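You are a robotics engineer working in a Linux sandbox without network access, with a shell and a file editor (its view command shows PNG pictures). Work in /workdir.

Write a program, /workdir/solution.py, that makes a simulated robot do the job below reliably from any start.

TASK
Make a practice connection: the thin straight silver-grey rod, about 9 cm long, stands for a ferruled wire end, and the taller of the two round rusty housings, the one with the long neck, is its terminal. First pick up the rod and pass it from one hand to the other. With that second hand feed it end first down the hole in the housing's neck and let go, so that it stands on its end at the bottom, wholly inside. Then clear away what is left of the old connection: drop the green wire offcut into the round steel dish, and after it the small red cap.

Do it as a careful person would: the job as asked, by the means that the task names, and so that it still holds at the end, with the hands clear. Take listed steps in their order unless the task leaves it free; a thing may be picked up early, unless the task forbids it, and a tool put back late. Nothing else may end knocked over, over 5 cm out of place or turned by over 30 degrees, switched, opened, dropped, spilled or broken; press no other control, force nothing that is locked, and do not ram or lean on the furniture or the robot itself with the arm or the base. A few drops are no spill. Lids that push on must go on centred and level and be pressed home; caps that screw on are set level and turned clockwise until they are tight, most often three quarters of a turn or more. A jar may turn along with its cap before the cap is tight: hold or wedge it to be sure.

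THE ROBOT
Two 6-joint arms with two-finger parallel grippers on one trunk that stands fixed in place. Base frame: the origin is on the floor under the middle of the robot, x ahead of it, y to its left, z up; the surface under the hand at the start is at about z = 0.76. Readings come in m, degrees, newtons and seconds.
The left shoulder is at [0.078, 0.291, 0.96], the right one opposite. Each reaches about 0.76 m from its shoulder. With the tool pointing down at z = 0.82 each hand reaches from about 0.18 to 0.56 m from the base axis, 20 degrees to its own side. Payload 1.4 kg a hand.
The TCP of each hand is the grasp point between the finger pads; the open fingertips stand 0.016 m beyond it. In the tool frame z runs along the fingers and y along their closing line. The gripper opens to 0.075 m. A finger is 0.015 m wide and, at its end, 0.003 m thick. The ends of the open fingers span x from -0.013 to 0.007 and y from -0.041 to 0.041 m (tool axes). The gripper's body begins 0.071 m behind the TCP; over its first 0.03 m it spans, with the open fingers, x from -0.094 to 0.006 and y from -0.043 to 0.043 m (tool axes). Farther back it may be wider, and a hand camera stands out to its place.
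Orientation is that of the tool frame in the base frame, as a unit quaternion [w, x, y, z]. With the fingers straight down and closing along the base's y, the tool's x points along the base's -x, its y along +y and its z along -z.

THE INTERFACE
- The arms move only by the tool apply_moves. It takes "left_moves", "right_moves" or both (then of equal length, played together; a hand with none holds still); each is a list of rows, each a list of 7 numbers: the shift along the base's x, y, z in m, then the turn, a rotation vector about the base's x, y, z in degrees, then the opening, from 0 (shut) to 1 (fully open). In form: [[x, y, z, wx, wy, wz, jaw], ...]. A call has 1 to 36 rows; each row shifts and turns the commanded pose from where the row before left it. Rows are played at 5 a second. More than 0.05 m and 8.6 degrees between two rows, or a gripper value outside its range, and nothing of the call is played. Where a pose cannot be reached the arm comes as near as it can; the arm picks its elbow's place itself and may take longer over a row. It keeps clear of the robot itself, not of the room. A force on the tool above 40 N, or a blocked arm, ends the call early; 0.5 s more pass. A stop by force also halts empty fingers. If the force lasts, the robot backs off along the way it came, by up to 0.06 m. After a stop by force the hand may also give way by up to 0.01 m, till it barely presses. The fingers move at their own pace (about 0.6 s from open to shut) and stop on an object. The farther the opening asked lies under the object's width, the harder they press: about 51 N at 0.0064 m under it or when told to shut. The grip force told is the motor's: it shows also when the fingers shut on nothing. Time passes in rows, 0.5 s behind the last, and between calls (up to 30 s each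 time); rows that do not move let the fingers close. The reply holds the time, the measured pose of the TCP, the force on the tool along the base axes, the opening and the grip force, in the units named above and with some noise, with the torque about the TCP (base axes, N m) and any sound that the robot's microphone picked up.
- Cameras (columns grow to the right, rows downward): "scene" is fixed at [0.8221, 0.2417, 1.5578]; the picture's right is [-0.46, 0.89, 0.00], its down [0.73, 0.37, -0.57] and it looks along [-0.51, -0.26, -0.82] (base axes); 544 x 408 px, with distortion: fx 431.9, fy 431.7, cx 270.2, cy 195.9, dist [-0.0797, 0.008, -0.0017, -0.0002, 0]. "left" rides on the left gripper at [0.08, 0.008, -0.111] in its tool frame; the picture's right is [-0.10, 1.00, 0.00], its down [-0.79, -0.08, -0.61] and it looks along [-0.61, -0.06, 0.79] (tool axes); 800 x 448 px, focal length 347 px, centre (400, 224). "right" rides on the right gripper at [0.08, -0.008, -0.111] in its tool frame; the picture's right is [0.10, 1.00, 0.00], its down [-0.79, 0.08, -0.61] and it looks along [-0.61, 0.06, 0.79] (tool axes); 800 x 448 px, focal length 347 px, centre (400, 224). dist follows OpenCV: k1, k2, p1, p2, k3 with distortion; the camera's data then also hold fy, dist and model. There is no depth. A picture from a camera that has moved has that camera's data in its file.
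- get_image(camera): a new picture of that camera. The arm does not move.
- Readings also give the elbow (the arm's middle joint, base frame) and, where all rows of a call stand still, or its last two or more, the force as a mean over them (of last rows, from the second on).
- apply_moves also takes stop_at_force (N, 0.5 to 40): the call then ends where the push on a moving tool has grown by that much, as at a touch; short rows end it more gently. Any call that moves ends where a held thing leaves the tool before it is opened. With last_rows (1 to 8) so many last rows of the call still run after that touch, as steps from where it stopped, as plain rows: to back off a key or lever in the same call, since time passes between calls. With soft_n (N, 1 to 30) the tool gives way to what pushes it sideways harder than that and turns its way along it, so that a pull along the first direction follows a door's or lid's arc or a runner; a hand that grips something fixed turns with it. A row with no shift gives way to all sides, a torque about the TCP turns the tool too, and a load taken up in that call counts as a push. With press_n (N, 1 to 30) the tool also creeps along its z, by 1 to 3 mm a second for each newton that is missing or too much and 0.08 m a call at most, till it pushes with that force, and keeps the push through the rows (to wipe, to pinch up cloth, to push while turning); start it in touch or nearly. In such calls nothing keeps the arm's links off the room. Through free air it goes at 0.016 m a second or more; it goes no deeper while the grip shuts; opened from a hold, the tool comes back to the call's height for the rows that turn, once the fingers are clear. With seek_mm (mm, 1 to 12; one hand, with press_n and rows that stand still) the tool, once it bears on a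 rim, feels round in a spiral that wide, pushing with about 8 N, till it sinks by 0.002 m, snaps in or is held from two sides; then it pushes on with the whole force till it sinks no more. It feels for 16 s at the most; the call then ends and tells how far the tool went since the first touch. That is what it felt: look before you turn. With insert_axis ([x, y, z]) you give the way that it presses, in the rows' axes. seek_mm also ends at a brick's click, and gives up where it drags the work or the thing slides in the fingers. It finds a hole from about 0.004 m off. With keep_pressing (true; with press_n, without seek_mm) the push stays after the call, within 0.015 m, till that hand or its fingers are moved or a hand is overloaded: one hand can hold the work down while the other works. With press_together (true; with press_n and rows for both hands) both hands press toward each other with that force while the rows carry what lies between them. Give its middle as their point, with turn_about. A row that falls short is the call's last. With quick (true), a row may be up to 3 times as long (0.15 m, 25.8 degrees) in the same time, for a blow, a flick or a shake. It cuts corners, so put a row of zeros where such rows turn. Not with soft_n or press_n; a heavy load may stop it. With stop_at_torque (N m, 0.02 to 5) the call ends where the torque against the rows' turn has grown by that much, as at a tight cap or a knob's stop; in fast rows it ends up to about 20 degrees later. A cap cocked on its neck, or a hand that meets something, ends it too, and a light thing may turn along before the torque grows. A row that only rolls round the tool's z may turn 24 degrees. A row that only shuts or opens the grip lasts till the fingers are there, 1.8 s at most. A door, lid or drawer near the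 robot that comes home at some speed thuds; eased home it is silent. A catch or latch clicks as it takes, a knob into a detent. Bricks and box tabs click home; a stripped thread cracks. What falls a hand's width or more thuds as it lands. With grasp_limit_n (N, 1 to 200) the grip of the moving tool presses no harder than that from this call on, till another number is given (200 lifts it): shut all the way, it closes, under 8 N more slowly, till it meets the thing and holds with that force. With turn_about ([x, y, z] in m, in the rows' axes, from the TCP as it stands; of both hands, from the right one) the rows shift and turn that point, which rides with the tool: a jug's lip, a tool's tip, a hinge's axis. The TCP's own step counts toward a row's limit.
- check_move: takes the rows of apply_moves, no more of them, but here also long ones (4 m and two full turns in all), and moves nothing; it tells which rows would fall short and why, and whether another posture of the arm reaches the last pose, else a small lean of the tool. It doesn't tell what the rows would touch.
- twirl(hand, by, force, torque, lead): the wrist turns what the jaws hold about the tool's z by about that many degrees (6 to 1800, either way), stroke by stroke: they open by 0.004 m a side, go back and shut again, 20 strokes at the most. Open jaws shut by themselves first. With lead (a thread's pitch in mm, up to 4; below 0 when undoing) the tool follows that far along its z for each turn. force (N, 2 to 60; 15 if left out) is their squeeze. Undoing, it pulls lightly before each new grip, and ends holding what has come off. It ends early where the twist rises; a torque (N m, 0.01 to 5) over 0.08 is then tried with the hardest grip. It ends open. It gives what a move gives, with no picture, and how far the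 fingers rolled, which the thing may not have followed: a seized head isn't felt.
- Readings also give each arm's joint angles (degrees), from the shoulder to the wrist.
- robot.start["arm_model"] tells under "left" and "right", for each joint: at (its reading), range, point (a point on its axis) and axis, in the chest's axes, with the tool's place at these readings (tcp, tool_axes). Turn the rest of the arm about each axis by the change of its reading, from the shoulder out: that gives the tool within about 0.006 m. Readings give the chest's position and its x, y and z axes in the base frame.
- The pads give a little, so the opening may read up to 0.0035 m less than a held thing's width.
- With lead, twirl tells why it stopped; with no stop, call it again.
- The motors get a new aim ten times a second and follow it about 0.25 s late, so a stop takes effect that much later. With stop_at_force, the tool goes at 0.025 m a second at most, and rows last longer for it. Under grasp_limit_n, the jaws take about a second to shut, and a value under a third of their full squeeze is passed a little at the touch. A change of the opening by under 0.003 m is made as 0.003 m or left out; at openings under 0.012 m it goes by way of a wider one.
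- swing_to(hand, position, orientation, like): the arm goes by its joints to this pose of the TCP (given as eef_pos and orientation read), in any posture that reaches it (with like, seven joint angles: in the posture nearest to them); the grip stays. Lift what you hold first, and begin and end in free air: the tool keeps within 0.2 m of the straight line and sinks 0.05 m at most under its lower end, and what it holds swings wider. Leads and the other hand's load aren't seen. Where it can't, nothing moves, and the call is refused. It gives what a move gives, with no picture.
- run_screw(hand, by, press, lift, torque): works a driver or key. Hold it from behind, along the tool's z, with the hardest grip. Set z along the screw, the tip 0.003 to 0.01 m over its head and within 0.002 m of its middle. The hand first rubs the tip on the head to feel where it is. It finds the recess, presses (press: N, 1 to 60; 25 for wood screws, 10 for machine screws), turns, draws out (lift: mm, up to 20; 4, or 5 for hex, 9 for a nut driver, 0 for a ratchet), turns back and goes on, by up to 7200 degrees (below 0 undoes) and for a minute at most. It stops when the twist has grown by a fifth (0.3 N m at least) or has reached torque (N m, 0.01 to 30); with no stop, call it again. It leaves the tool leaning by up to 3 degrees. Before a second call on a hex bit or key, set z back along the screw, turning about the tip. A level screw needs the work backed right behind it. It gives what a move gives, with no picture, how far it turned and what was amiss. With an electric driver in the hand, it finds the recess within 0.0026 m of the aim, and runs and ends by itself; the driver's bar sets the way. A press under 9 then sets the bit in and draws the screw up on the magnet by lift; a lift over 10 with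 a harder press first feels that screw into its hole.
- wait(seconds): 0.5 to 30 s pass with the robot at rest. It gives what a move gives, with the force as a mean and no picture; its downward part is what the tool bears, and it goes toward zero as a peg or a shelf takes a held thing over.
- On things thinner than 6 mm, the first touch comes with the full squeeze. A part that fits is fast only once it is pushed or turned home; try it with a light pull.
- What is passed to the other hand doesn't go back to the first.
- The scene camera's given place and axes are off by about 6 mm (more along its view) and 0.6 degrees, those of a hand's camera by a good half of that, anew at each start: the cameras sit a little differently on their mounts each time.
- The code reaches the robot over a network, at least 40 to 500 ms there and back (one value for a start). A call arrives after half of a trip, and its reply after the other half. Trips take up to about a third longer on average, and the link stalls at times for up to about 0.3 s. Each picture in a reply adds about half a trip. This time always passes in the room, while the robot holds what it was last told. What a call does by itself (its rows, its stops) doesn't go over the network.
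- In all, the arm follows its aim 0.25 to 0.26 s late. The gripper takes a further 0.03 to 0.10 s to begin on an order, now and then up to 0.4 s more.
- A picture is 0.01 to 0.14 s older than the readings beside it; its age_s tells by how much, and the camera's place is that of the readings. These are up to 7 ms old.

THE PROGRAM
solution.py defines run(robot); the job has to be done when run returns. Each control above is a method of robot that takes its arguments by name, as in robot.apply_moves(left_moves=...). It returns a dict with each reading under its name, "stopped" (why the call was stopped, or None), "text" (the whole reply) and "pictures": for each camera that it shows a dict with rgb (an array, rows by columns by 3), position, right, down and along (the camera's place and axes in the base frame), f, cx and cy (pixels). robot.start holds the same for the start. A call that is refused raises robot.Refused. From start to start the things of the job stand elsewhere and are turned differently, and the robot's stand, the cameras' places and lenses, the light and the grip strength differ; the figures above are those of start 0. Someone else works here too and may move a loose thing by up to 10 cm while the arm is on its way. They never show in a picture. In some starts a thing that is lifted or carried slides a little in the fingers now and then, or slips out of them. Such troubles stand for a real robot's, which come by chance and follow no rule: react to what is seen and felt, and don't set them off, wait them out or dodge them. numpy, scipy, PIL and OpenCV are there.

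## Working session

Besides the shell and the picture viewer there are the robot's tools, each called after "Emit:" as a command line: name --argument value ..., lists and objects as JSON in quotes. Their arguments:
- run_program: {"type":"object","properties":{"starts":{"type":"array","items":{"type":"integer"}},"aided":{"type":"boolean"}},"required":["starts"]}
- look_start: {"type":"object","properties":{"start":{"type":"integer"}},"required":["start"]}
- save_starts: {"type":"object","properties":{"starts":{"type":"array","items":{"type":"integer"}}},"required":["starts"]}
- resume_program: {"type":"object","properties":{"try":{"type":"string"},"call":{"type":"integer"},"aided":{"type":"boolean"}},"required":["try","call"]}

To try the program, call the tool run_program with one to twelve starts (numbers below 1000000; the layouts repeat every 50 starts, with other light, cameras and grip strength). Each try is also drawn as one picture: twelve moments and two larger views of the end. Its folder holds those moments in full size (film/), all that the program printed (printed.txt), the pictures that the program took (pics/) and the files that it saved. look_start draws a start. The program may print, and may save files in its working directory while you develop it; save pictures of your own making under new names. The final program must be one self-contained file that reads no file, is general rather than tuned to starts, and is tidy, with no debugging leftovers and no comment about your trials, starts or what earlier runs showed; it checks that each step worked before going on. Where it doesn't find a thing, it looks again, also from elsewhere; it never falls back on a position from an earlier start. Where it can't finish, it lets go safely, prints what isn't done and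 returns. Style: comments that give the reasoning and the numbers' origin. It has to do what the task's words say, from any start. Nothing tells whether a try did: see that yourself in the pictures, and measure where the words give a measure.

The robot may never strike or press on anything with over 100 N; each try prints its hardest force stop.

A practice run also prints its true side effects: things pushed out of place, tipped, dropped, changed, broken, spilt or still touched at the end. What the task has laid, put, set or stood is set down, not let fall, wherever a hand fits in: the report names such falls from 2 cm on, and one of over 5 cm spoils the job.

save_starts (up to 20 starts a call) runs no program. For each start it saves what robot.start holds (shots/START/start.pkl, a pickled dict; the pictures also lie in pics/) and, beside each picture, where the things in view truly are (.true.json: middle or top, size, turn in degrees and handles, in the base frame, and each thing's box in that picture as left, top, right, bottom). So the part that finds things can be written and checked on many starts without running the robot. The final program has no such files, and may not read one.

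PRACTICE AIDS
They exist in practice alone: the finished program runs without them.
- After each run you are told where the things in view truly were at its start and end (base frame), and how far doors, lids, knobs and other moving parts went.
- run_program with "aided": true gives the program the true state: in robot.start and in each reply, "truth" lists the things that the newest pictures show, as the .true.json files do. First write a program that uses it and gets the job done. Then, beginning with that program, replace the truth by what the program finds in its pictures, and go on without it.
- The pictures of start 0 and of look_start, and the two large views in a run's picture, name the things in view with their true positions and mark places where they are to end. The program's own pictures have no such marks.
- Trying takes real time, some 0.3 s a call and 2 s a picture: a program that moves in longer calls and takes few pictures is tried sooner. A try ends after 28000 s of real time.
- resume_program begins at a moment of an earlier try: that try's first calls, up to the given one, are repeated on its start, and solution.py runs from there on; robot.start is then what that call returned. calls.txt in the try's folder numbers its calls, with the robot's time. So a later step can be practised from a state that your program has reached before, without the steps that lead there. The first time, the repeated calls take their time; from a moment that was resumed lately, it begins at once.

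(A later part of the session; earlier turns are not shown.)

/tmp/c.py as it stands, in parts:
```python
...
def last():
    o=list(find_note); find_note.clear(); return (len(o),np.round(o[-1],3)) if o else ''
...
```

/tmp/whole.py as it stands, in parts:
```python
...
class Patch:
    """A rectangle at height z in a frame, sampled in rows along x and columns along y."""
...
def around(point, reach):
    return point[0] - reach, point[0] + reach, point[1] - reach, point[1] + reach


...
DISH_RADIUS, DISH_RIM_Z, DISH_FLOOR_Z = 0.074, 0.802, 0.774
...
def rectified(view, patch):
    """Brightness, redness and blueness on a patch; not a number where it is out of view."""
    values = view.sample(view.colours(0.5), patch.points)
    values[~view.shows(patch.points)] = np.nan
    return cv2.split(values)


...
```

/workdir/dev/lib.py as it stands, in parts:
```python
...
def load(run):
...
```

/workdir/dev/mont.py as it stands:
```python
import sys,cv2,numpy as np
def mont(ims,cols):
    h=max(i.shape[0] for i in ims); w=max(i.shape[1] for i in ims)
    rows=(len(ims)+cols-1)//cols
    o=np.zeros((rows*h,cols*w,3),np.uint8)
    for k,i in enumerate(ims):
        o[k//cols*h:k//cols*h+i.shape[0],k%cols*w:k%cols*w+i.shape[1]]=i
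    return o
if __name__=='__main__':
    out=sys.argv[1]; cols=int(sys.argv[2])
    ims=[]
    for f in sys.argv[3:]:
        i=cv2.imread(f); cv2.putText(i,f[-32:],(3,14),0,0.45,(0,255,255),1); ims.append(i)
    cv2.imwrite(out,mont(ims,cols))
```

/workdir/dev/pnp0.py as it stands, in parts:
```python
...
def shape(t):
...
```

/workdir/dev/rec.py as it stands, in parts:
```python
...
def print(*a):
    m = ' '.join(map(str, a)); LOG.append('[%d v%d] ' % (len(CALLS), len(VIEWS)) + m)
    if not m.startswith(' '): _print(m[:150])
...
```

```bash
cd /workdir/dev && cat > moves.py <<'E'
import sys,pickle,glob,numpy as np
np.set_printoptions(precision=3,suppress=True)
for r in sys.argv[1:]:
    D=pickle.load(open(r+'/log.pkl','rb')); last={}; out=[]
    for i,(n,k,o) in enumerate([(0,0,D['start'])]+D['calls']):
        for t in o.get('truth') or []:
            nm=t['name']
            if nm=='nut' or 'centre' not in t: continue
            if not any(w in nm for w in('welding','green','dish','red thread','tall bearing','chisel','short bearing')): continue
            c=np.array(t['centre'])
            if nm in last and np.linalg.norm(c-last[nm])>0.004: out.append(f"{i}:{nm.split()[1]} {last[nm] if last[nm][2]<.77 else ''}->{c}")
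            last[nm]=c
    print(r.split('/')[-1],'; '.join(out))
E
python3 moves.py ../runs/011_* ../runs/010_* | cut -c1-420; python3 -c "
import pickle
D=pickle.load(open('../runs/011_start4/log.pkl','rb'))
for i,(n,k,o) in enumerate(D['calls']):
    if 52<=i<=55: print(i,n,o['text'][:900])
for t in D['calls'][104][2]['truth']: print(t)
"
```

```text
011_start10 50:rod [ 0.476 -0.144  0.762]->[ 0.474 -0.145  0.798]; 51:rod ->[ 0.344 -0.046  0.852]; 56:rod ->[ 0.338 -0.031  0.84 ]; 75:rod ->[0.54  0.012 0.933]; 80:rod ->[0.56  0.001 0.934]; 87:rod ->[ 0.558 -0.001  0.889]; 90:rod ->[ 0.562 -0.003  0.847]; 91:rod ->[ 0.559 -0.001  0.831]; 92:rod ->[ 0.569 -0.004  0.802]; 112:wire [0.485 0.241 0.762]->[0.485 0.241 0.798]; 113:wire ->[0.33  0.12  0.916]; 116:wire ->[
011_start11 50:rod [ 0.409 -0.189  0.762]->[ 0.408 -0.189  0.799]; 51:rod ->[ 0.345 -0.05   0.855]; 56:rod ->[ 0.337 -0.035  0.838]; 75:rod ->[0.54  0.011 0.935]; 80:rod ->[0.558 0.    0.935]; 86:rod ->[0.555 0.003 0.93 ]; 87:rod ->[ 0.559 -0.001  0.941]; 89:rod ->[0.559 0.002 0.884]; 92:rod ->[ 0.562 -0.002  0.849]; 93:rod ->[ 0.561 -0.001  0.836]; 94:rod ->[ 0.57  -0.001  0.802]; 128:wire [0.642 0.122 0.762]->[0.64
011_start12 50:rod [ 0.491 -0.216  0.762]->[ 0.491 -0.216  0.799]; 51:rod ->[ 0.38  -0.05   0.854]; 56:rod ->[ 0.371 -0.036  0.838]; 75:rod ->[0.54  0.011 0.931]; 80:rod ->[0.56  0.003 0.934]; 87:rod ->[0.557 0.002 0.884]; 90:rod ->[ 0.563 -0.002  0.846]; 93:rod ->[0.561 0.001 0.831]; 94:rod ->[0.559 0.002 0.803]; 116:wire [0.513 0.172 0.762]->[0.512 0.172 0.799]; 117:wire ->[0.395 0.133 0.912]; 120:wire ->[0.344 0.1
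011_start14 50:rod [ 0.363 -0.156  0.762]->[ 0.362 -0.158  0.801]; 51:rod ->[ 0.359 -0.093  0.858]; 52:rod ->[ 0.381 -0.096  0.857]; 57:rod ->[ 0.372 -0.082  0.84 ]; 76:rod ->[0.537 0.012 0.932]; 81:rod ->[0.558 0.003 0.934]; 88:rod ->[0.558 0.002 0.886]; 91:rod ->[ 0.561 -0.004  0.847]; 94:rod ->[ 0.562 -0.002  0.841]; 95:rod ->[ 0.561 -0.002  0.803]; 117:wire [0.553 0.136 0.762]->[0.551 0.136 0.8  ]; 118:wire ->[0.
011_start15 52:rod [ 0.474 -0.213  0.762]->[ 0.474 -0.213  0.798]; 53:rod ->[0.348 0.005 0.867]; 58:rod ->[0.338 0.015 0.849]; 72:rod ->[0.535 0.058 0.933]; 77:rod ->[0.556 0.051 0.934]; 83:rod ->[0.554 0.052 0.929]; 84:rod ->[0.555 0.052 0.936]; 85:rod ->[0.558 0.051 0.884]; 88:rod ->[0.565 0.049 0.848]; 90:rod ->[0.56  0.048 0.832]; 91:rod ->[0.56  0.048 0.803]; 111:wire [0.521 0.247 0.762]->[0.52  0.249 0.798]; 11
011_start16 50:rod [ 0.459 -0.288  0.762]->[ 0.458 -0.288  0.799]; 51:rod ->[ 0.378 -0.095  0.856]; 56:rod ->[ 0.373 -0.079  0.84 ]; 71:rod ->[ 0.54  -0.038  0.934]; 76:rod ->[ 0.558 -0.049  0.936]; 83:rod ->[ 0.559 -0.049  0.881]; 86:rod ->[ 0.564 -0.053  0.854]; 87:rod ->[ 0.563 -0.053  0.85 ]; 88:rod ->[ 0.559 -0.05   0.829]; 89:rod ->[ 0.57  -0.054  0.802]; 110:wire [0.471 0.094 0.762]->[0.47  0.094 0.796]; 111:w
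011_start18 50:rod [ 0.47  -0.171  0.762]->[ 0.469 -0.172  0.797]; 51:rod ->[ 0.387 -0.012  0.865]; 56:rod ->[0.373 0.    0.844]; 72:rod ->[0.587 0.012 0.935]; 77:rod ->[0.606 0.002 0.934]; 83:rod ->[0.606 0.003 0.927]; 84:rod ->[0.607 0.002 0.935]; 85:rod ->[0.612 0.001 0.888]; 88:rod ->[ 0.616 -0.003  0.852]; 90:rod ->[ 0.614 -0.002  0.839]; 91:rod ->[ 0.62  -0.007  0.802]; 111:wire [0.673 0.227 0.762]->[0.673 0.22
011_start4 50:rod [ 0.359 -0.189  0.762]->[ 0.359 -0.19   0.799]; 51:rod ->[0.462 0.104 0.881]; 62:rod ->[0.461 0.11  0.852]; 81:rod ->[ 0.539 -0.035  0.93 ]; 86:rod ->[ 0.558 -0.048  0.931]; 92:rod ->[ 0.556 -0.046  0.936]; 93:rod ->[ 0.559 -0.05   0.89 ]; 96:rod ->[ 0.563 -0.052  0.846]; 99:rod ->[ 0.562 -0.053  0.841]; 100:rod ->[ 0.563 -0.054  0.803]; 122:wire [0.554 0.169 0.762]->[0.554 0.169 0.798]; 123:wire ->
011_start5 49:rod [ 0.593 -0.099  0.762]->[ 0.6   -0.098  0.762]; 50:rod [ 0.6   -0.098  0.762]->[ 0.598 -0.099  0.797]; 51:rod ->[0.32  0.006 0.878]; 56:rod ->[0.318 0.012 0.856]; 71:rod ->[0.585 0.06  0.935]; 76:rod ->[0.606 0.052 0.935]; 82:rod ->[0.601 0.053 0.928]; 83:rod ->[0.606 0.054 0.937]; 84:rod ->[0.607 0.053 0.888]; 87:rod ->[0.612 0.049 0.849]; 88:rod ->[0.609 0.049 0.831]; 89:rod ->[0.609 0.049 0.803];
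011_start6 52:rod [ 0.41  -0.07   0.762]->[ 0.408 -0.069  0.797]; 53:rod ->[ 0.384 -0.105  0.896]; 54:rod ->[ 0.389 -0.101  0.864]; 59:rod ->[ 0.39  -0.113  0.845]; 74:rod ->[ 0.541 -0.058  0.936]; 79:rod ->[ 0.56  -0.051  0.934]; 85:rod ->[ 0.556 -0.052  0.928]; 86:rod ->[ 0.556 -0.049  0.932]; 87:rod ->[ 0.554 -0.053  0.928]; 88:rod ->[ 0.556 -0.053  0.879]; 91:rod ->[ 0.562 -0.05   0.848]; 92:rod ->[ 0.559 -0.051 
011_start7 50:rod [ 0.441 -0.157  0.762]->[ 0.44  -0.158  0.799]; 51:rod ->[ 0.342 -0.044  0.854]; 56:rod ->[ 0.337 -0.028  0.842]; 75:rod ->[0.539 0.06  0.933]; 80:rod ->[0.56  0.052 0.935]; 87:rod ->[0.559 0.053 0.886]; 90:rod ->[0.566 0.048 0.849]; 91:rod ->[0.561 0.049 0.842]; 92:rod ->[0.564 0.048 0.853]; 93:rod ->[0.56  0.05  0.832]; 94:rod ->[0.561 0.05  0.803]; 116:wire [0.538 0.221 0.762]->[0.537 0.222 0.799
011_start8 52:rod [ 0.382 -0.125  0.762]->[ 0.381 -0.125  0.798]; 53:rod ->[ 0.347 -0.1    0.854]; 58:rod ->[ 0.341 -0.085  0.838]; 72:rod ->[0.537 0.011 0.934]; 77:rod ->[0.558 0.002 0.936]; 84:rod ->[0.558 0.    0.89 ]; 87:rod ->[ 0.565 -0.003  0.85 ]; 88:rod ->[ 0.562 -0.002  0.846]; 89:rod ->[ 0.559 -0.001  0.834]; 90:rod ->[0.56  0.    0.803]; 109:wire [0.591 0.207 0.762]->[0.597 0.205 0.763]; 110:wire [0.597 0.
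010_start1 54:rod [ 0.367 -0.095  0.762]->[ 0.367 -0.095  0.799]; 55:rod ->[ 0.419 -0.067  0.835]; 60:rod ->[ 0.415 -0.051  0.819]; 76:rod ->[0.539 0.013 0.936]; 81:rod ->[0.559 0.002 0.934]; 88:rod ->[0.557 0.002 0.888]; 91:rod ->[0.561 0.    0.845]; 92:rod ->[ 0.564 -0.003  0.85 ]; 93:rod ->[0.56  0.001 0.83 ]; 94:rod ->[ 0.568 -0.003  0.802]; 118:wire [0.62  0.153 0.762]->[0.618 0.151 0.798]; 119:wire ->[0.41  0.1
010_start11 52:rod [ 0.41  -0.188  0.762]->[ 0.41  -0.188  0.8  ]; 53:rod ->[ 0.347 -0.05   0.857]; 58:rod ->[ 0.339 -0.035  0.839]; 75:rod ->[0.54  0.01  0.933]; 80:rod ->[0.559 0.001 0.932]; 86:rod ->[0.559 0.002 0.937]; 87:rod ->[0.557 0.    0.877]; 90:rod ->[ 0.562 -0.005  0.846]; 91:rod ->[0.555 0.001 0.838]; 92:rod ->[ 0.559 -0.001  0.848]; 93:rod ->[ 0.556 -0.002  0.83 ]; 94:rod ->[ 0.568 -0.003  0.802]; 137:w
010_start13 54:rod [ 0.363 -0.252  0.762]->[ 0.363 -0.25   0.801]; 55:rod ->[0.428 0.106 0.866]; 60:rod ->[0.429 0.119 0.848]; 76:rod ->[ 0.537 -0.036  0.933]; 81:rod ->[ 0.555 -0.049  0.933]; 88:rod ->[ 0.559 -0.048  0.937]; 90:rod ->[ 0.558 -0.049  0.883]; 93:rod ->[ 0.564 -0.053  0.847]; 94:rod ->[ 0.566 -0.056  0.849]; 95:rod ->[ 0.564 -0.054  0.833]; 96:rod ->[ 0.563 -0.054  0.803]; 120:wire [0.554 0.089 0.762]-
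010_start2 54:rod [ 0.335 -0.134  0.762]->[ 0.336 -0.134  0.801]; 55:rod ->[0.426 0.107 0.865]; 63:rod ->[0.428 0.121 0.85 ]; 79:rod ->[ 0.54  -0.037  0.931]; 84:rod ->[ 0.559 -0.049  0.934]; 90:rod ->[ 0.552 -0.046  0.93 ]; 91:rod ->[ 0.555 -0.044  0.939]; 93:rod ->[ 0.557 -0.047  0.888]; 96:rod ->[ 0.562 -0.054  0.85 ]; 97:rod ->[ 0.561 -0.052  0.83 ]; 98:rod ->[ 0.556 -0.045  0.801]; 122:wire [0.561 0.105 0.762]->
010_start3 54:rod [ 0.498 -0.243  0.762]->[ 0.498 -0.246  0.798]; 55:rod ->[ 0.378 -0.092  0.861]; 60:rod ->[ 0.371 -0.077  0.843]; 74:rod ->[ 0.541 -0.038  0.932]; 79:rod ->[ 0.559 -0.05   0.932]; 85:rod ->[ 0.555 -0.046  0.931]; 87:rod ->[ 0.56  -0.051  0.878]; 90:rod ->[ 0.564 -0.056  0.847]; 92:rod ->[ 0.566 -0.052  0.835]; 93:rod ->[ 0.567 -0.053  0.803]; 117:wire [0.565 0.166 0.762]->[0.565 0.166 0.799]; 118:wi
010_start5 53:rod [ 0.593 -0.099  0.762]->[ 0.588 -0.098  0.762]; 54:rod [ 0.588 -0.098  0.762]->[ 0.588 -0.102  0.797]; 55:rod ->[0.318 0.003 0.879]; 60:rod ->[0.316 0.01  0.858]; 65:rod ->[0.32  0.004 0.878]; 69:rod ->[0.316 0.01  0.859]; 74:rod ->[0.319 0.003 0.877]; 78:rod ->[0.317 0.01  0.858]; 92:rod ->[0.583 0.062 0.93 ]; 97:rod ->[0.603 0.052 0.934]; 105:rod ->[0.606 0.052 0.885]; 108:rod ->[0.613 0.049 0.849
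010_start6 54:rod [ 0.41  -0.07   0.762]->[ 0.409 -0.07   0.8  ]; 55:rod ->[ 0.383 -0.105  0.901]; 56:rod ->[ 0.392 -0.102  0.865]; 61:rod ->[ 0.392 -0.112  0.847]; 68:rod ->[0.404 0.301 0.802]; 69:rod ->[0.411 0.302 0.775]; 73:rod ->[0.413 0.302 0.813]; 74:rod ->[0.401 0.301 0.807]; 75:rod ->[0.398 0.3   0.768]; 76:rod [0.398 0.3   0.768]->[0.399 0.306 0.762]; 96:rod [0.399 0.305 0.762]->[0.4   0.305 0.8  ]; 97:rod 
010_start9 52:rod [ 0.448 -0.218  0.762]->[ 0.449 -0.218  0.799]; 53:rod ->[ 0.35  -0.044  0.868]; 58:rod ->[ 0.339 -0.034  0.849]; 77:rod ->[ 0.588 -0.035  0.93 ]; 82:rod ->[ 0.607 -0.049  0.932]; 88:rod ->[ 0.606 -0.05   0.936]; 89:rod ->[ 0.609 -0.052  0.887]; 92:rod ->[ 0.614 -0.054  0.85 ]; 94:rod ->[ 0.615 -0.052  0.834]; 95:rod ->[ 0.616 -0.058  0.802]; 118:wire [0.578 0.186 0.762]->[0.585 0.185 0.762]; 119:wi
52 apply_moves time: 130.0
left_eef_pos: [0.281, 0.2952, 0.9631]
left_orientation: [-0.02, 0.274, 0.889, 0.365]
left_ft_force: [0.5, -0.5, 1.8]
left_torque: [-0.06, 0.09, -0.01]
left_opening: 0.0749
left_grip_force: 0.0
left_joint angles: [30.4, 5.8, 0.0, 115.7, 73.3, 130.7, 1.6]
left_elbow: [0.1, 0.276, 1.223]
left hand out of reach, approached as far as the arm can: row 15 (row 15: the arm would meet the other arm; short by 0.003 m and 1.0 degrees)
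right_eef_pos: [0.4601, 0.1075, 0.9052]
right_orientation: [-0.041, 0.505, 0.834, 0.221]
right_ft_force: [-1.6, -2.5, 0.9]
right_torque: [-0.05, 0.01, 0.02]
right_opening: 0.0029
right_grip_force: 53.2
right_joint angles: [37.5, 49.0, 0.0, 60.0, 48.6, 76.7, 102.5]
right_elbow: [0.234, -0.167, 1.133]
left joints allow a turn about the tool's z of: [130.0, -120.0]
chest position: [-0.0, 0.0001, 0.96]
chest axes: [[1.0, 0.0, 0.0], [0.0, 1.0, 0.0], [0.0, 0.0, 
53 swing_to time: 131.1
left_eef_pos: [0.2809, 0.2954, 0.9631]
left_orientation: [-0.021, 0.274, 0.89, 0.365]
left_ft_force: [-0.6, -0.1, 0.1]
left_torque: [0.02, 0.03, -0.02]
left_opening: 0.0749
left_grip_force: 0.1
left_joint angles: [30.3, 5.8, 0.0, 115.7, 73.3, 130.7, 1.6]
left_elbow: [0.1, 0.2769, 1.2229]
right_eef_pos: [0.46, 0.1076, 0.9051]
right_orientation: [-0.041, 0.505, 0.834, 0.221]
right_ft_force: [-1.5, -0.6, 0.3]
right_torque: [-0.06, -0.01, 0.04]
right_opening: 0.0029
right_grip_force: 52.9
right_joint angles: [37.5, 49.0, 0.0, 60.0, 48.6, 76.7, 102.5]
right_elbow: [0.234, -0.167, 1.133]
chest position: [-0.0, 0.0001, 0.96]
chest axes: [[1.0, 0.0, 0.0], [0.0, 1.0, 0.0], [0.0, 0.0, 1.0]]
54 wait time: 133.5
left_eef_pos: [0.2809, 0.2954, 0.9631]
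left_orientation: [-0.021, 0.274, 0.89, 0.365]
left_ft_force: [0.0, 0.5, 0.2]
left_mean force: [-0.04, 0.08, 0.08]
left_torque: [0.02, 0.02, -0.02]
left_opening: 0.0749
left_grip_force: 0.0
left_joint angles: [30.3, 5.8, 0.0, 115.7, 73.3, 130.7, 1.6]
left_elbow: [0.1, 0.2769, 1.2229]
right_eef_pos: [0.4599, 0.1076, 0.905]
right_orientation: [-0.041, 0.505, 0.834, 0.221]
right_ft_force: [-2.3, -1.4, -0.6]
right_mean force: [-1.75, -1.73, 0.9]
right_torque: [-0.09, 0.03, 0.04]
right_opening: 0.0029
right_grip_force: 52.6
right_joint angles: [37.5, 49.0, 0.0, 60.0, 48.6, 76.7, 102.5]
right_elbow: [0.234, -0.167, 1.133]
chest position: [-0.0, 0.0001, 0.96]
chest axes: [[1.0, 0.0, 0.0], [0.0, 1.0, 0.0], [0.0, 0.0, 1.0]]
55 apply_moves time: 138.2
left_eef_pos: [0.2699, 0.3404, 1.0013]
left_orientation: [-0.006, -0.019, 1.0, -0.001]
left_ft_force: [-0.9, -0.4, -1.3]
left_torque: [0.05, -0.02, 0.01]
left_opening: 0.0749
left_grip_force: 0.1
left_joint angles: [-9.4, -2.5, 0.0, 102.2, 81.0, 90.0, -7.2]
left_elbow: [0.0689, 0.3011, 1.2238]
right_eef_pos: [0.4599, 0.1077, 0.9048]
right_orientation: [-0.041, 0.505, 0.834, 0.22]
right_ft_force: [-1.0, -1.5, 0.2]
right_torque: [-0.07, -0.03, 0.04]
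right_opening: 0.0029
right_grip_force: 53.1
right_joint angles: [37.5, 49.0, 0.0, 60.0, 48.6, 76.7, 102.5]
right_elbow: [0.234, -0.167, 1.133]
left joints allow a turn about the tool's z of: [110.0, -130.0]
chest position: [-0.0, 0.0001, 0.96]
chest axes: [[1.0, 0.0, 0.0], [0.0, 1.0, 0.0], [0.0, 0.0, 1.0]]
{'name': 'welding rod stub', 'centre': [0.563, -0.054, 0.803], 'size': [0.085, 0.004, 0.004], 'yaw': -92.0, 'tilt': 90, 'foot_top_z': [0.76, 0.845]}
{'name': 'tall housing bush', 'top': [0.56, -0.05, 0.76], 'size': [0.04, 0.04], 'yaw': -115.0}
{'name': 'green wire offcut', 'centre': [0.554, 0.17, 0.762], 'size': [0.028, 0.08, 0.006], 'yaw': 76.0, 'tilt': 0, 'foot_top_z': [0.759, 0.765]}
{'name': 'steel parts dish', 'centre': [0.341, 0.071, 0.781], 'size': [0.15, 0.146, 0.042], 'yaw': 75.0, 'tilt': 0, 'foot_top_z': [0.76, 0.802]}
{'name': 'red thread cap', 'centre': [0.354, -0.064, 0.768], 'size': [0.032, 0.032, 0.016], 'yaw': 1.0, 'tilt': 0, 'foot_top_z': [0.76, 0.776]}
{'name': 'tall bearing housing', 'centre': [0.56, -0.05, 0.819], 'size': [0.137, 0.137, 0.118], 'yaw': -90.0, 'tilt': 0, 'foot_top_z': [0.76, 0.878]}
{'name': 'rust flake', 'centre': [0.681, -0.028, 0.761], 'size': [0.008, 0.007, 0.003], 'yaw': -23.0, 'tilt': 0, 'foot_top_z': [0.76, 0.763]}
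{'name': 'nut', 'centre': [0.35, 0.027, 0.778], 'size': [0.019, 0.016, 0.008], 'yaw': 75.0, 'tilt': 0, 'foot_top_z': [0.774, 0.782]}
{'name': 'yellow cold chisel', 'centre': [0.621, -0.235, 0.771], 'size': [0.196, 0.027, 0.022], 'yaw': 62.0, 'tilt': 0, 'foot_top_z': [0.759, 0.782]}
{'name': 'rust flake', 'centre': [0.721, -0.065, 0.761], 'size': [0.008, 0.007, 0.003], 'yaw': 44.0, 'tilt': 0, 'foot_top_z': [0.76, 0.763]}
{'name': 'rust flake', 'centre': [0.713, -0.129, 0.761], 'size': [0.009, 0.007, 0.003], 'yaw': -115.0, 'tilt': 0, 'foot_top_z': [0.76, 0.763]}
{'name': 'rust flake', 'centre': [0.714, 0.006, 0.761], 'size': [0.008, 0.006, 0.003], 'yaw': -90.0, 'tilt': 0, 'foot_top_z': [0.76, 0.763]}
{'name': 'nut', 'centre': [0.346, 0.09, 0.778], 'size': [0.019, 0.016, 0.008], 'yaw': 75.0, 'tilt': 0, 'foot_top_z': [0.774, 0.782]}
{'name': 'rust flake', 'centre': [0.761, -0.165, 0.761], 'size': [0.008, 0.006, 0.003], 'yaw': 19.0, 'tilt': 0, 'foot_top_z': [0.76, 0.763]}
{'name': 'brass slug', 'centre': [0.74, -0.257, 0.761], 'size': [0.016, 0.016, 0.003], 'yaw': -90.0, 'tilt': 0, 'foot_top_z': [0.76, 0.763]}
{'name': 'brass slug', 'centre': [0.691, -0.312, 0.761], 'size': [0.009, 0.009, 0.003], 'yaw': -90.0, 'tilt': 0, 'foot_top_z': [0.76, 0.763]}
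```

```bash
cd /workdir/dev && cat show.py; python3 show.py 011_start16 28 29 30 31 32 33 38 39 40
```

```text
import sys; sys.path.insert(0,'/workdir/dev')
from lib import *
run=sys.argv[1]; D=load(run); V=D['V']
if len(sys.argv)==2:
    for i,v in enumerate(V): print(i,v.camera,v.call,v.tag)
else:
    ims=[]
    for i in map(int,sys.argv[2:]):
        im=bgr(V[i]); im=np.pad(im,((0,448-im.shape[0]),(0,800-im.shape[1]),(0,0))); cv2.putText(im,f'{i} {V[i].camera} {V[i].tag[:50]}',(5,15),0,.5,(0,255,255),1); ims.append(im)
    if len(ims)%2 and len(ims)>1: ims.append(0*ims[0])
    cv2.imwrite('/workdir/view/v.png',np.vstack([np.hstack(ims[i:i+2]) for i in range(0,len(ims),2)]))
```

View /workdir/view/v.png

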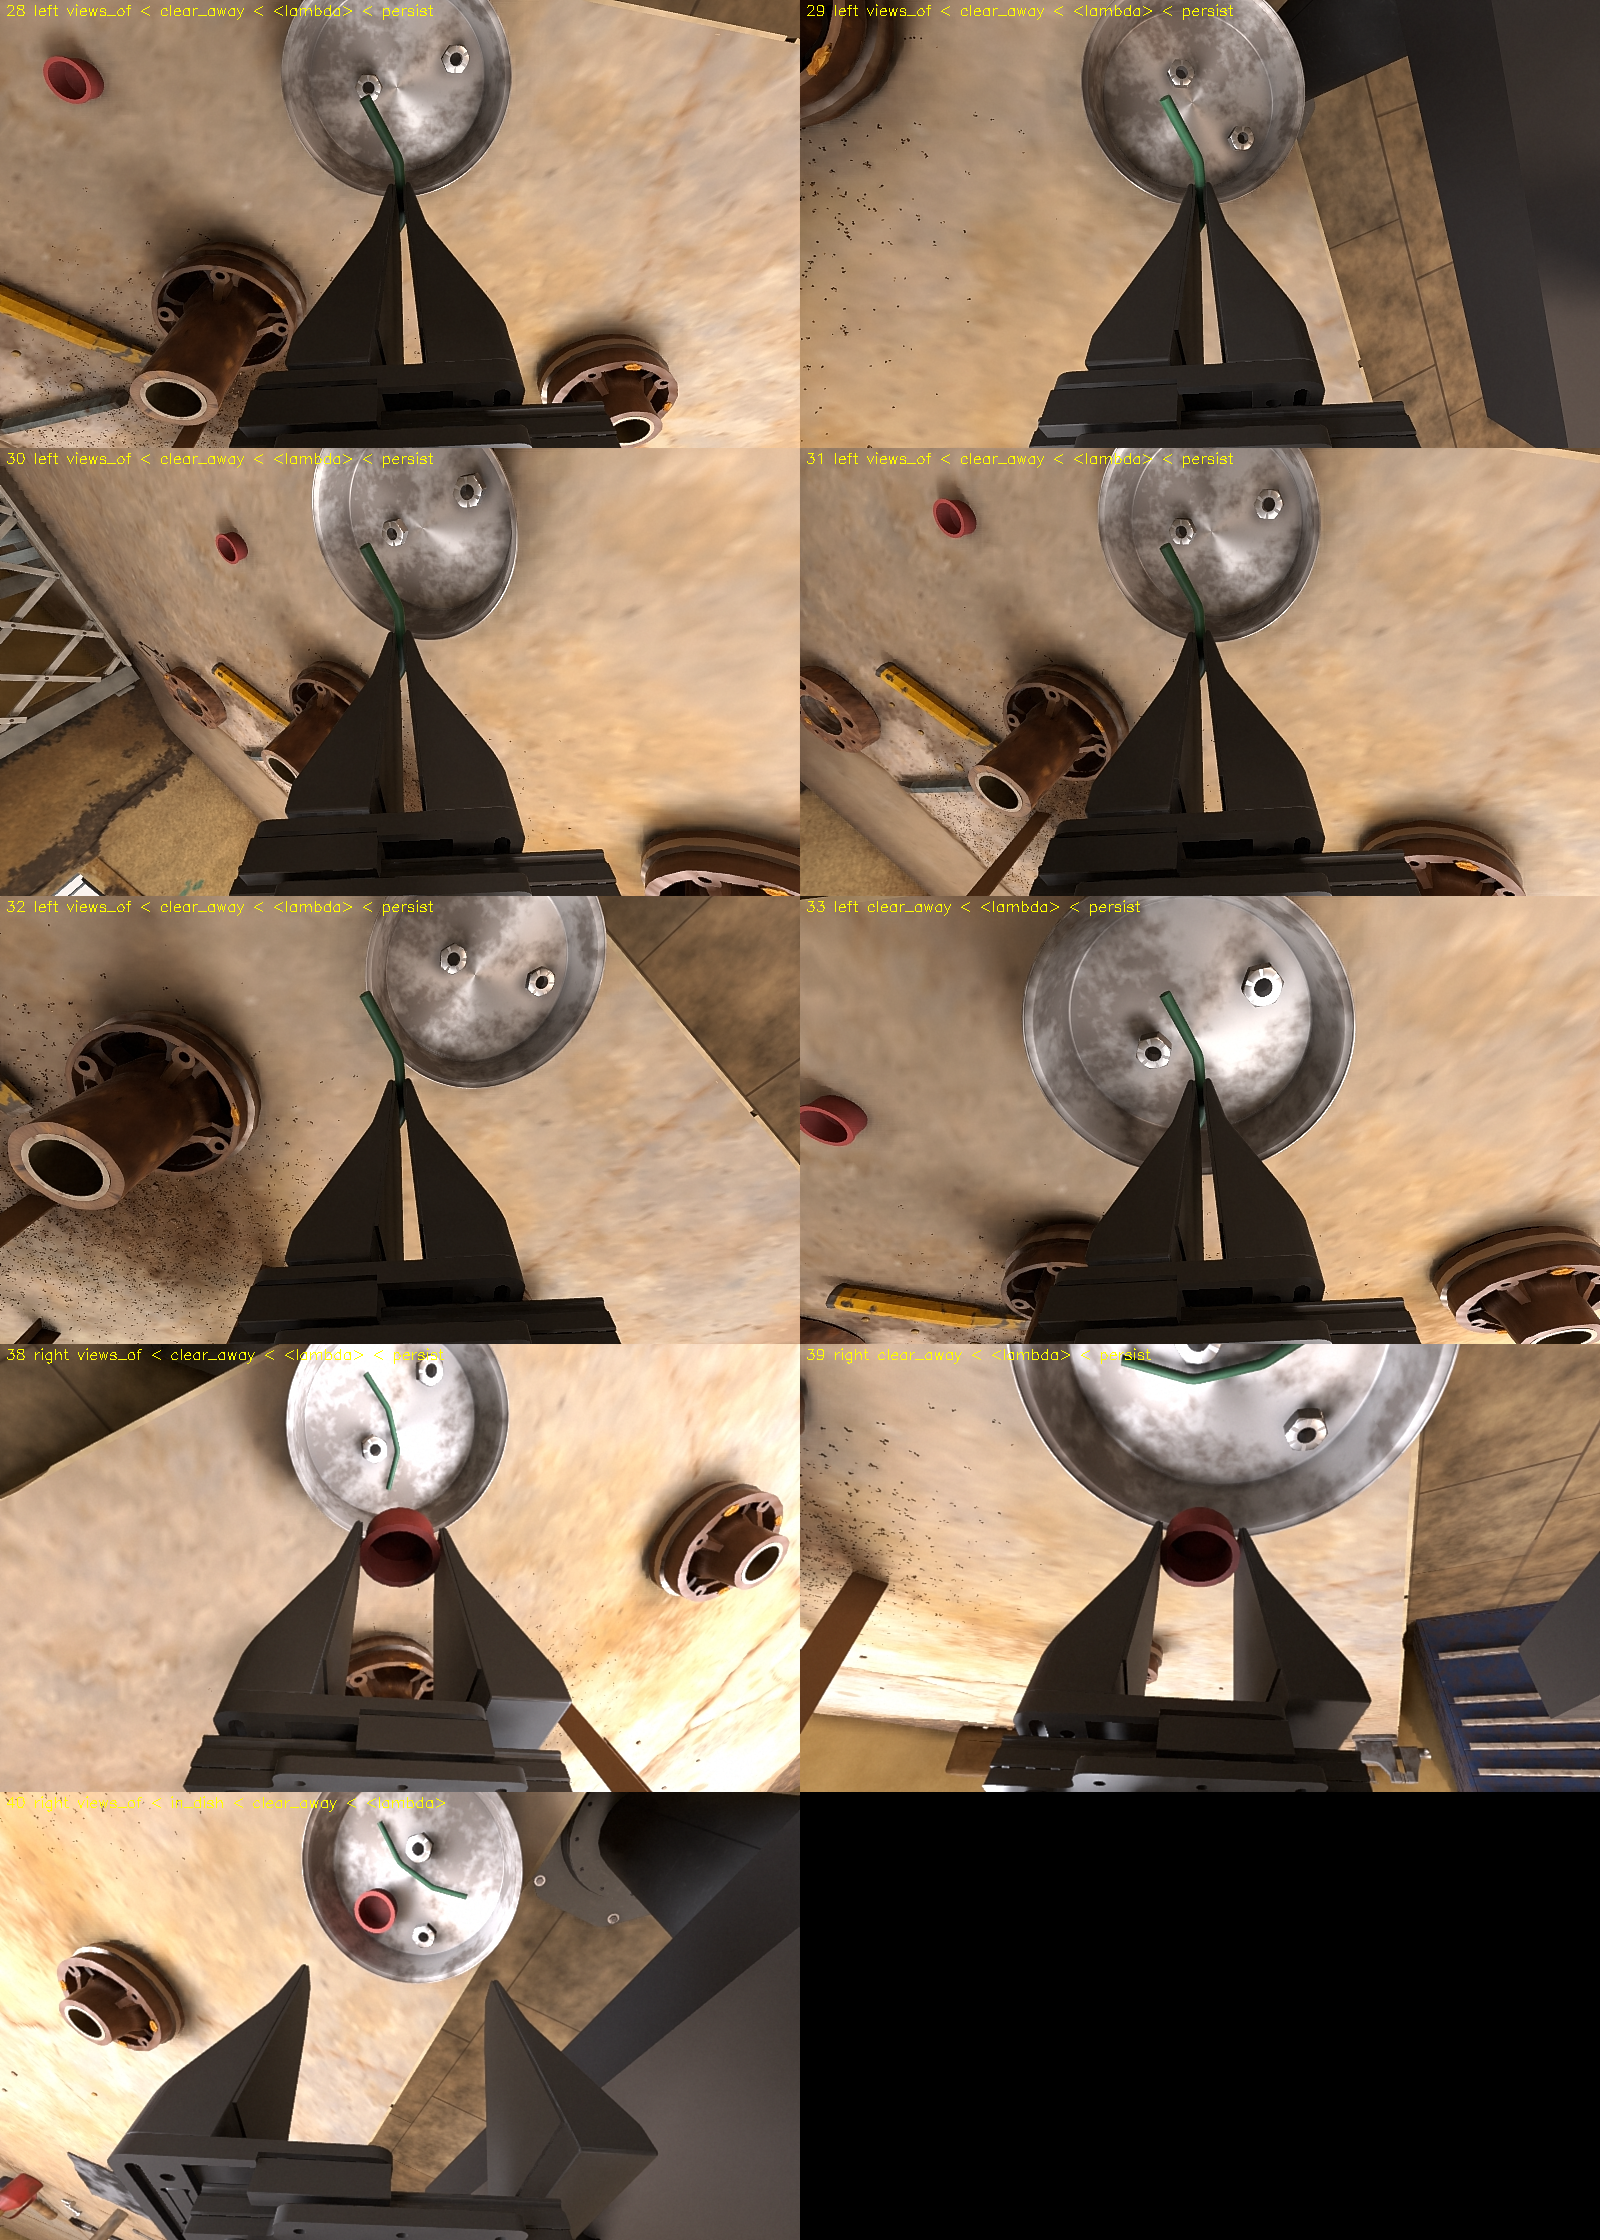

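```bash
cd /workdir/dev && cat > t_dish.py <<'E'
import sys; sys.path.insert(0,'/workdir/dev')
from lib import *
def votes2(image, patch, inner, outer, contrast):
    votes, seen, count = np.zeros_like(image), np.zeros_like(image), 32
    for angle in np.arange(count) * 2 * np.pi / count:
        near, far = (cv2.warpAffine(image, np.array([[1, 0, r * np.cos(angle)], [0, 1, r * np.sin(angle)]]),
                                    image.shape[::-1], borderValue=np.nan)
                     for r in (inner / patch.step, outer / patch.step))
        v=np.tanh((far - near) / contrast); votes += np.nan_to_num(v) / count; seen+=np.isfinite(v)/count
    return votes,seen
rows=[]
for r in sys.argv[1:]:
    r=r.split('/')[-1]; D=load(r); d=np.array([t for c in D['calls'] for t in c[2].get('truth') or [] if 'parts dish' in t['name']][0]['centre']); d[2]=DISH_RIM_Z
    for i,v in enumerate(D['V']):
        if i<13: continue
        patch=Patch(around(d,0.2),DISH_RIM_Z,0.002); light,red,blue=rectified(v,patch)
        dist=np.linalg.norm((patch.points-d)[...,:2],axis=-1); out=[]
        for c,floor in ((.15,1),(.15,.6),(.08,1),(.08,.6),(.08,.5)):
            rim,s1=votes2(red-blue,patch,DISH_RADIUS-.004,DISH_RADIUS+.004,c); body,s2=votes2(red-blue,patch,DISH_RADIUS/2,DISH_RADIUS+.015,c)
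            sc=np.minimum(rim/np.maximum(s1,floor),body/np.maximum(s2,floor)); m=np.where(dist<.012,sc,-1)
            out+= [m.max(), np.where(dist>.02,sc,-1).max(), 1000*dist.ravel()[m.argmax()]]
        rows.append((r,i,v.camera,v.tag,s1[100,100],out))
pickle.dump(rows,open('/tmp/dish.pkl','wb'))
E
time python3 t_dish.py ../runs/011_*; python3 - <<'E'
import pickle,numpy as np
np.set_printoptions(precision=2,suppress=True,linewidth=200)
R=pickle.load(open('/tmp/dish.pkl','rb'))
for name,f in (('views',lambda t:t.startswith('views_of < clear')),('hover',lambda t:t.startswith('clear_away')),('in_dish',lambda t:'in_dish' in t),('scene',lambda t:'locate' in t),('all',lambda t:True)):
    A=np.array([r[5] for r in R if f(r[3])]); print(name,len(A))
    for k in range(5): print('  true pct',np.percentile(A[:,3*k],[0,10,30,50]),'false max',np.sort(A[:,3*k+1])[-4:],'err',np.percentile(A[A[:,3*k]>.52,3*k+2],[50,90,100]))
E
```

```text
views 33
  true pct [0.44 0.49 0.53 0.55] false max [0.31 0.32 0.34 0.35] err [2.   4.47 5.66]
  true pct [0.57 0.68 0.71 0.75] false max [0.46 0.46 0.47 0.47] err [2.   4.47 5.66]
  true pct [0.55 0.59 0.6  0.63] false max [0.37 0.37 0.4  0.42] err [2.83 4.47 6.  ]
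  true pct [0.7  0.79 0.82 0.86] false max [0.57 0.57 0.6  0.6 ] err [2.83 4.47 6.  ]
  true pct [0.7  0.79 0.82 0.86] false max [0.6  0.61 0.64 0.66] err [2.83 4.47 6.  ]
hover 24
  true pct [0.3  0.33 0.45 0.56] false max [0.31 0.31 0.32 0.33] err [2.41 5.66 6.32]
  true pct [0.39 0.47 0.53 0.72] false max [0.44 0.46 0.47 0.49] err [2.83 4.71 6.32]
  true pct [0.36 0.38 0.51 0.64] false max [0.39 0.39 0.4  0.41] err [2.83 6.06 7.21]
  true pct [0.46 0.55 0.61 0.81] false max [0.54 0.54 0.55 0.57] err [2.83 5.85 7.21]
  true pct [0.46 0.55 0.61 0.81] false max [0.59 0.61 0.63 0.66] err [2.83 5.85 7.21]
in_dish 24
  true pct [0.33 0.42 0.55 0.6 ] false max [0.3  0.31 0.32 0.32] err [2.83 4.47 4.47]
  true pct [0.48 0.58 0.77 0.82] false max [0.47 0.49 0.51 0.51] err [2.   4.   4.47]
  true pct [0.4  0.47 0.64 0.68] false max [0.37 0.39 0.39 0.4 ] err [2.83 4.71 7.21]
  true pct [0.59 0.65 0.88 0.94] false max [0.58 0.58 0.6  0.63] err [2.83 5.54 7.21]
  true pct [0.59 0.65 0.88 0.94] false max [0.6  0.6  0.61 0.63] err [2.83 5.54 7.21]
scene 36
  true pct [0.46 0.52 0.62 0.69] false max [0.37 0.46 0.47 0.47] err [2.   4.38 4.47]
  true pct [0.46 0.52 0.62 0.69] false max [0.59 0.59 0.59 0.62] err [2.   4.38 4.47]
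  true pct [0.6  0.68 0.8  0.89] false max [0.48 0.58 0.58 0.58] err [4.   4.47 4.47]
  true pct [0.6  0.68 0.8  0.89] false max [0.7  0.73 0.73 0.73] err [4.   4.47 4.47]
  true pct [0.6  0.68 0.8  0.89] false max [0.81 0.83 0.84 0.84] err [4.   4.47 4.47]
all 300
  true pct [-0.06  0.    0.    0.35] false max [0.46 0.47 0.47 0.53] err [2.   4.47 6.32]
  true pct [-0.06  0.    0.    0.49] false max [0.59 0.59 0.6  0.62] err [2.   4.47 8.25]
  true pct [-0.08  0.    0.    0.41] false max [0.58 0.58 0.58 0.61] err [ 2.83  5.66 10.77]
  true pct [-0.08  0.    0.    0.6 ] false max [0.73 0.73 0.73 0.73] err [ 2.83  5.79 10.77]
  true pct [-0.08  0.    0.    0.63] false max [0.81 0.83 0.84 0.84] err [ 2.83  6.   10.77]
real	0m53.138s
user	0m52.368s
sys	0m0.928s
```

```bash
cd /workdir/dev && cat > t_dish.py <<'E'
import sys; sys.path.insert(0,'/workdir/dev')
from lib import *
if len(sys.argv)>1:
    P=[]
    for r in sys.argv[1:]:
        r=r.split('/')[-1]; D=load(r); d=np.array([t for c in D['calls'] for t in c[2].get('truth') or [] if 'parts dish' in t['name']][0]['centre']); d[2]=DISH_RIM_Z
        for i,v in enumerate(D['V']):
            if i<13: continue
            patch=Patch(around(d,0.2),DISH_RIM_Z,0.002); P.append((r,i,v.tag,np.dstack(rectified(v,patch)).astype(np.float16)))
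    pickle.dump(P,open('/tmp/dishp.pkl','wb')); sys.exit()
P=pickle.load(open('/tmp/dishp.pkl','rb'))
dist=np.linalg.norm(np.moveaxis(np.indices((200,200)),0,-1)-100,axis=-1)*.002
def ring(image,r):
    return np.array([cv2.warpAffine(image, np.array([[1, 0, r/.002 * np.cos(a)], [0, 1, r/.002 * np.sin(a)]]), (200,200), borderValue=np.nan) for a in np.arange(32)*np.pi/16])
def mean(v,floor): return np.nansum(v,0)/np.maximum(np.isfinite(v).sum(0),32*floor)
def variants(c):
    light,red,blue=cv2.split(c.astype(np.float32)); warm=red-blue; R=DISH_RADIUS
    wi,wo,wb,wf=ring(warm,R-.004),ring(warm,R+.004),ring(warm,R/2),ring(warm,R+.015)
    li,lo,lb=ring(light,R-.004),ring(light,R+.004),ring(light,R/2)
    rim,body=np.tanh((wo-wi)/.1),np.tanh((wf-wb)/.1)
    out=[np.minimum(mean(rim,.6),mean(body,.6))]
    out.append(mean(np.minimum(rim,body),.6))
    dark=np.where((lb<-1.2)|(li<-1.4),np.nan,1)
    out.append(mean(np.minimum(rim,body)*dark,.55))
    edge=np.tanh((wo-wi+.4*abs(lo-li))/.15)
    out.append(mean(np.minimum(edge,body)*dark,.55))
    dark2=np.where(np.minimum(np.minimum(lb,li),lo)<-1.2,np.nan,1)
    out.append(mean(np.minimum(edge,body)*dark2,.5))
    return out
rows=[]
for r,i,tag,c in P:
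    out=[]
    for sc in variants(c):
        m=np.where(dist<.012,sc,-1); out+= [m.max(), np.where(dist>.02,sc,-1).max(), 1000*dist.ravel()[m.argmax()]]
    rows.append((r,i,tag,out))
np.set_printoptions(precision=2)
for name,f in (('views',lambda t:t.startswith('views_of < clear')),('hover',lambda t:t.startswith('clear_away')),('in_dish',lambda t:'in_dish' in t),('scene',lambda t:'locate' in t),('all',lambda t:True)):
    Rr=[r for r in rows if f(r[2])]; A=np.array([r[3] for r in Rr]); print(name,len(A))
    for k in range(A.shape[1]//3): print('  true pct',np.percentile(A[:,3*k],[0,10,30,50]),'false max',np.sort(A[:,3*k+1])[-4:],'err',np.percentile(A[A[:,3*k]>.6,3*k+2],[50,90,100]), Rr[A[:,3*k].argmin()][:2], Rr[A[:,3*k+1].argmax()][:2])
E
python3 t_dish.py ../runs/011_* ../runs/010_*; time python3 t_dish.py
```

```text
views 50
  true pct [0.66 0.77 0.79 0.86] false max [0.53 0.53 0.55 0.57] err [2.41 4.47 6.  ] ('011_start16', 29) ('011_start16', 28)
  true pct [0.62 0.73 0.77 0.84] false max [0.53 0.53 0.53 0.54] err [2.   4.47 6.  ] ('011_start16', 29) ('011_start16', 28)
  true pct [0.63 0.74 0.8  0.88] false max [0.54 0.54 0.55 0.61] err [2.   4.47 4.47] ('011_start16', 29) ('011_start10', 29)
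  true pct [0.76 0.83 0.9  0.92] false max [0.72 0.72 0.72 0.73] err [2.   4.47 6.  ] ('010_start2', 28) ('011_start16', 38)
  true pct [0.74 0.84 0.9  0.94] false max [0.71 0.71 0.71 0.71] err [2.83 4.47 6.32] ('010_start2', 28) ('011_start7', 28)
hover 38
  true pct [0.45 0.54 0.69 0.81] false max [0.53 0.54 0.55 0.58] err [2.83 4.47 6.32] ('011_start4', 35) ('010_start6', 35)
  true pct [0.21 0.42 0.57 0.77] false max [0.49 0.51 0.53 0.56] err [2.41 4.24 6.32] ('011_start4', 35) ('010_start6', 35)
  true pct [0.32 0.6  0.78 0.84] false max [0.53 0.53 0.56 0.61] err [2.   4.47 6.32] ('011_start11', 38) ('011_start18', 29)
  true pct [0.39 0.7  0.82 0.89] false max [0.67 0.68 0.69 0.7 ] err [2.83 5.83 6.32] ('011_start11', 38) ('011_start15', 35)
  true pct [0.39 0.72 0.86 0.94] false max [0.67 0.68 0.68 0.7 ] err [2.83 4.47 6.32] ('011_start11', 38) ('010_start3', 29)
in_dish 56
  true pct [0.56 0.73 0.9  0.93] false max [0.56 0.56 0.56 0.59] err [4.   4.47 7.21] ('011_start8', 36) ('011_start16', 34)
  true pct [0.49 0.67 0.89 0.92] false max [0.54 0.54 0.55 0.56] err [4.   4.47 7.21] ('011_start8', 36) ('011_start16', 34)
  true pct [0.56 0.76 0.89 0.92] false max [0.56 0.58 0.58 0.59] err [4.   4.47 4.47] ('011_start8', 36) ('010_start11', 44)
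  true pct [0.59 0.82 0.93 0.95] false max [0.72 0.72 0.74 0.74] err [2.83 4.47 6.32] ('011_start8', 36) ('011_start10', 31)
  true pct [0.57 0.82 0.93 0.95] false max [0.72 0.72 0.74 0.74] err [2.83 4.47 6.32] ('011_start10', 37) ('011_start10', 31)
scene 127
  true pct [0.   0.34 0.69 0.83] false max [0.69 0.69 0.69 0.69] err [2.83 4.62 8.25] ('010_start11', 38) ('011_start15', 25)
  true pct [0.   0.33 0.63 0.82] false max [0.65 0.66 0.66 0.66] err [2.83 4.47 6.32] ('010_start11', 38) ('010_start6', 13)
  true pct [0.   0.36 0.67 0.82] false max [0.6  0.6  0.63 0.63] err [2.83 4.47 8.25] ('010_start11', 38) ('011_start15', 31)
  true pct [0.   0.36 0.79 0.87] false max [0.68 0.68 0.69 0.69] err [2.83 4.47 7.21] ('010_start11', 38) ('011_start15', 25)
  true pct [0.   0.4  0.79 0.88] false max [0.69 0.69 0.7  0.71] err [2.83 4.47 7.21] ('010_start11', 38) ('010_start11', 109)
all 586
  true pct [-0.09  0.    0.12  0.63] false max [0.69 0.69 0.69 0.69] err [2.83 5.66 8.25] ('010_start6', 30) ('011_start15', 25)
  true pct [-0.31  0.    0.03  0.59] false max [0.66 0.66 0.66 0.69] err [2.83 4.47 7.21] ('010_start6', 30) ('011_start5', 15)
  true pct [-0.31  0.    0.05  0.67] false max [0.61 0.61 0.63 0.63] err [ 2.83  4.47 10.2 ] ('010_start6', 30) ('011_start15', 31)
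  true pct [-0.21  0.    0.1   0.73] false max [0.72 0.73 0.74 0.74] err [ 2.83  5.66 10.2 ] ('010_start6', 30) ('011_start10', 31)
  true pct [-0.21  0.    0.11  0.74] false max [0.72 0.74 0.74 0.76] err [ 2.83  4.47 11.66] ('010_start6', 30) ('011_start10', 19)
real	0m40.855s
user	0m32.491s
sys	0m8.530s
```

```bash
cd /workdir/dev && grep -n "def ring_votes" -A12 parts/30_find.py | head -20; grep -n "def find_dish" -A12 parts/30_find.py
```

```text
42:def ring_votes(image, patch, inner, outer, contrast):
43-    """For each cell, the share of directions in which the image rises from inner to outer."""
44-    votes, count = np.zeros_like(image), 32
45-    for angle in np.arange(count) * 2 * np.pi / count:
46-        near, far = (cv2.warpAffine(image, np.array([[1, 0, r * np.cos(angle)], [0, 1, r * np.sin(angle)]]),
47-                                    image.shape[::-1], borderValue=np.nan)
48-                     for r in (inner / patch.step, outer / patch.step))
49-        votes += np.nan_to_num(np.tanh((far - near) / contrast)) / count
50-    return votes
51-
52-
53-def rectified(view, patch):
54-    """Brightness, redness and blueness on a patch; not a number where it is out of view."""
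81:def find_dish(views, box=WORK_AREA):
82-    """The middle of the dish's rim: grey steel inside it, warm bench outside."""
83-    patch = Patch(box, DISH_RIM_Z, 0.002)
84-    scores = []
85-    for view in views:
86-        light, red, blue = rectified(view, patch)
87-        rim = ring_votes(red - blue, patch, DISH_RADIUS - 0.004, DISH_RADIUS + 0.004, 0.15)
88-        body = ring_votes(red - blue, patch, DISH_RADIUS / 2, DISH_RADIUS + 0.015, 0.15)
89-        scores.append(np.maximum(np.minimum(rim, body), 0) ** 2)
90-    return best_place(np.sqrt(np.sum(scores, axis=0)), patch, 0.52 if len(views) == 1 else 0.9)
91-
92-
93-def blobs(mask, patch):
```

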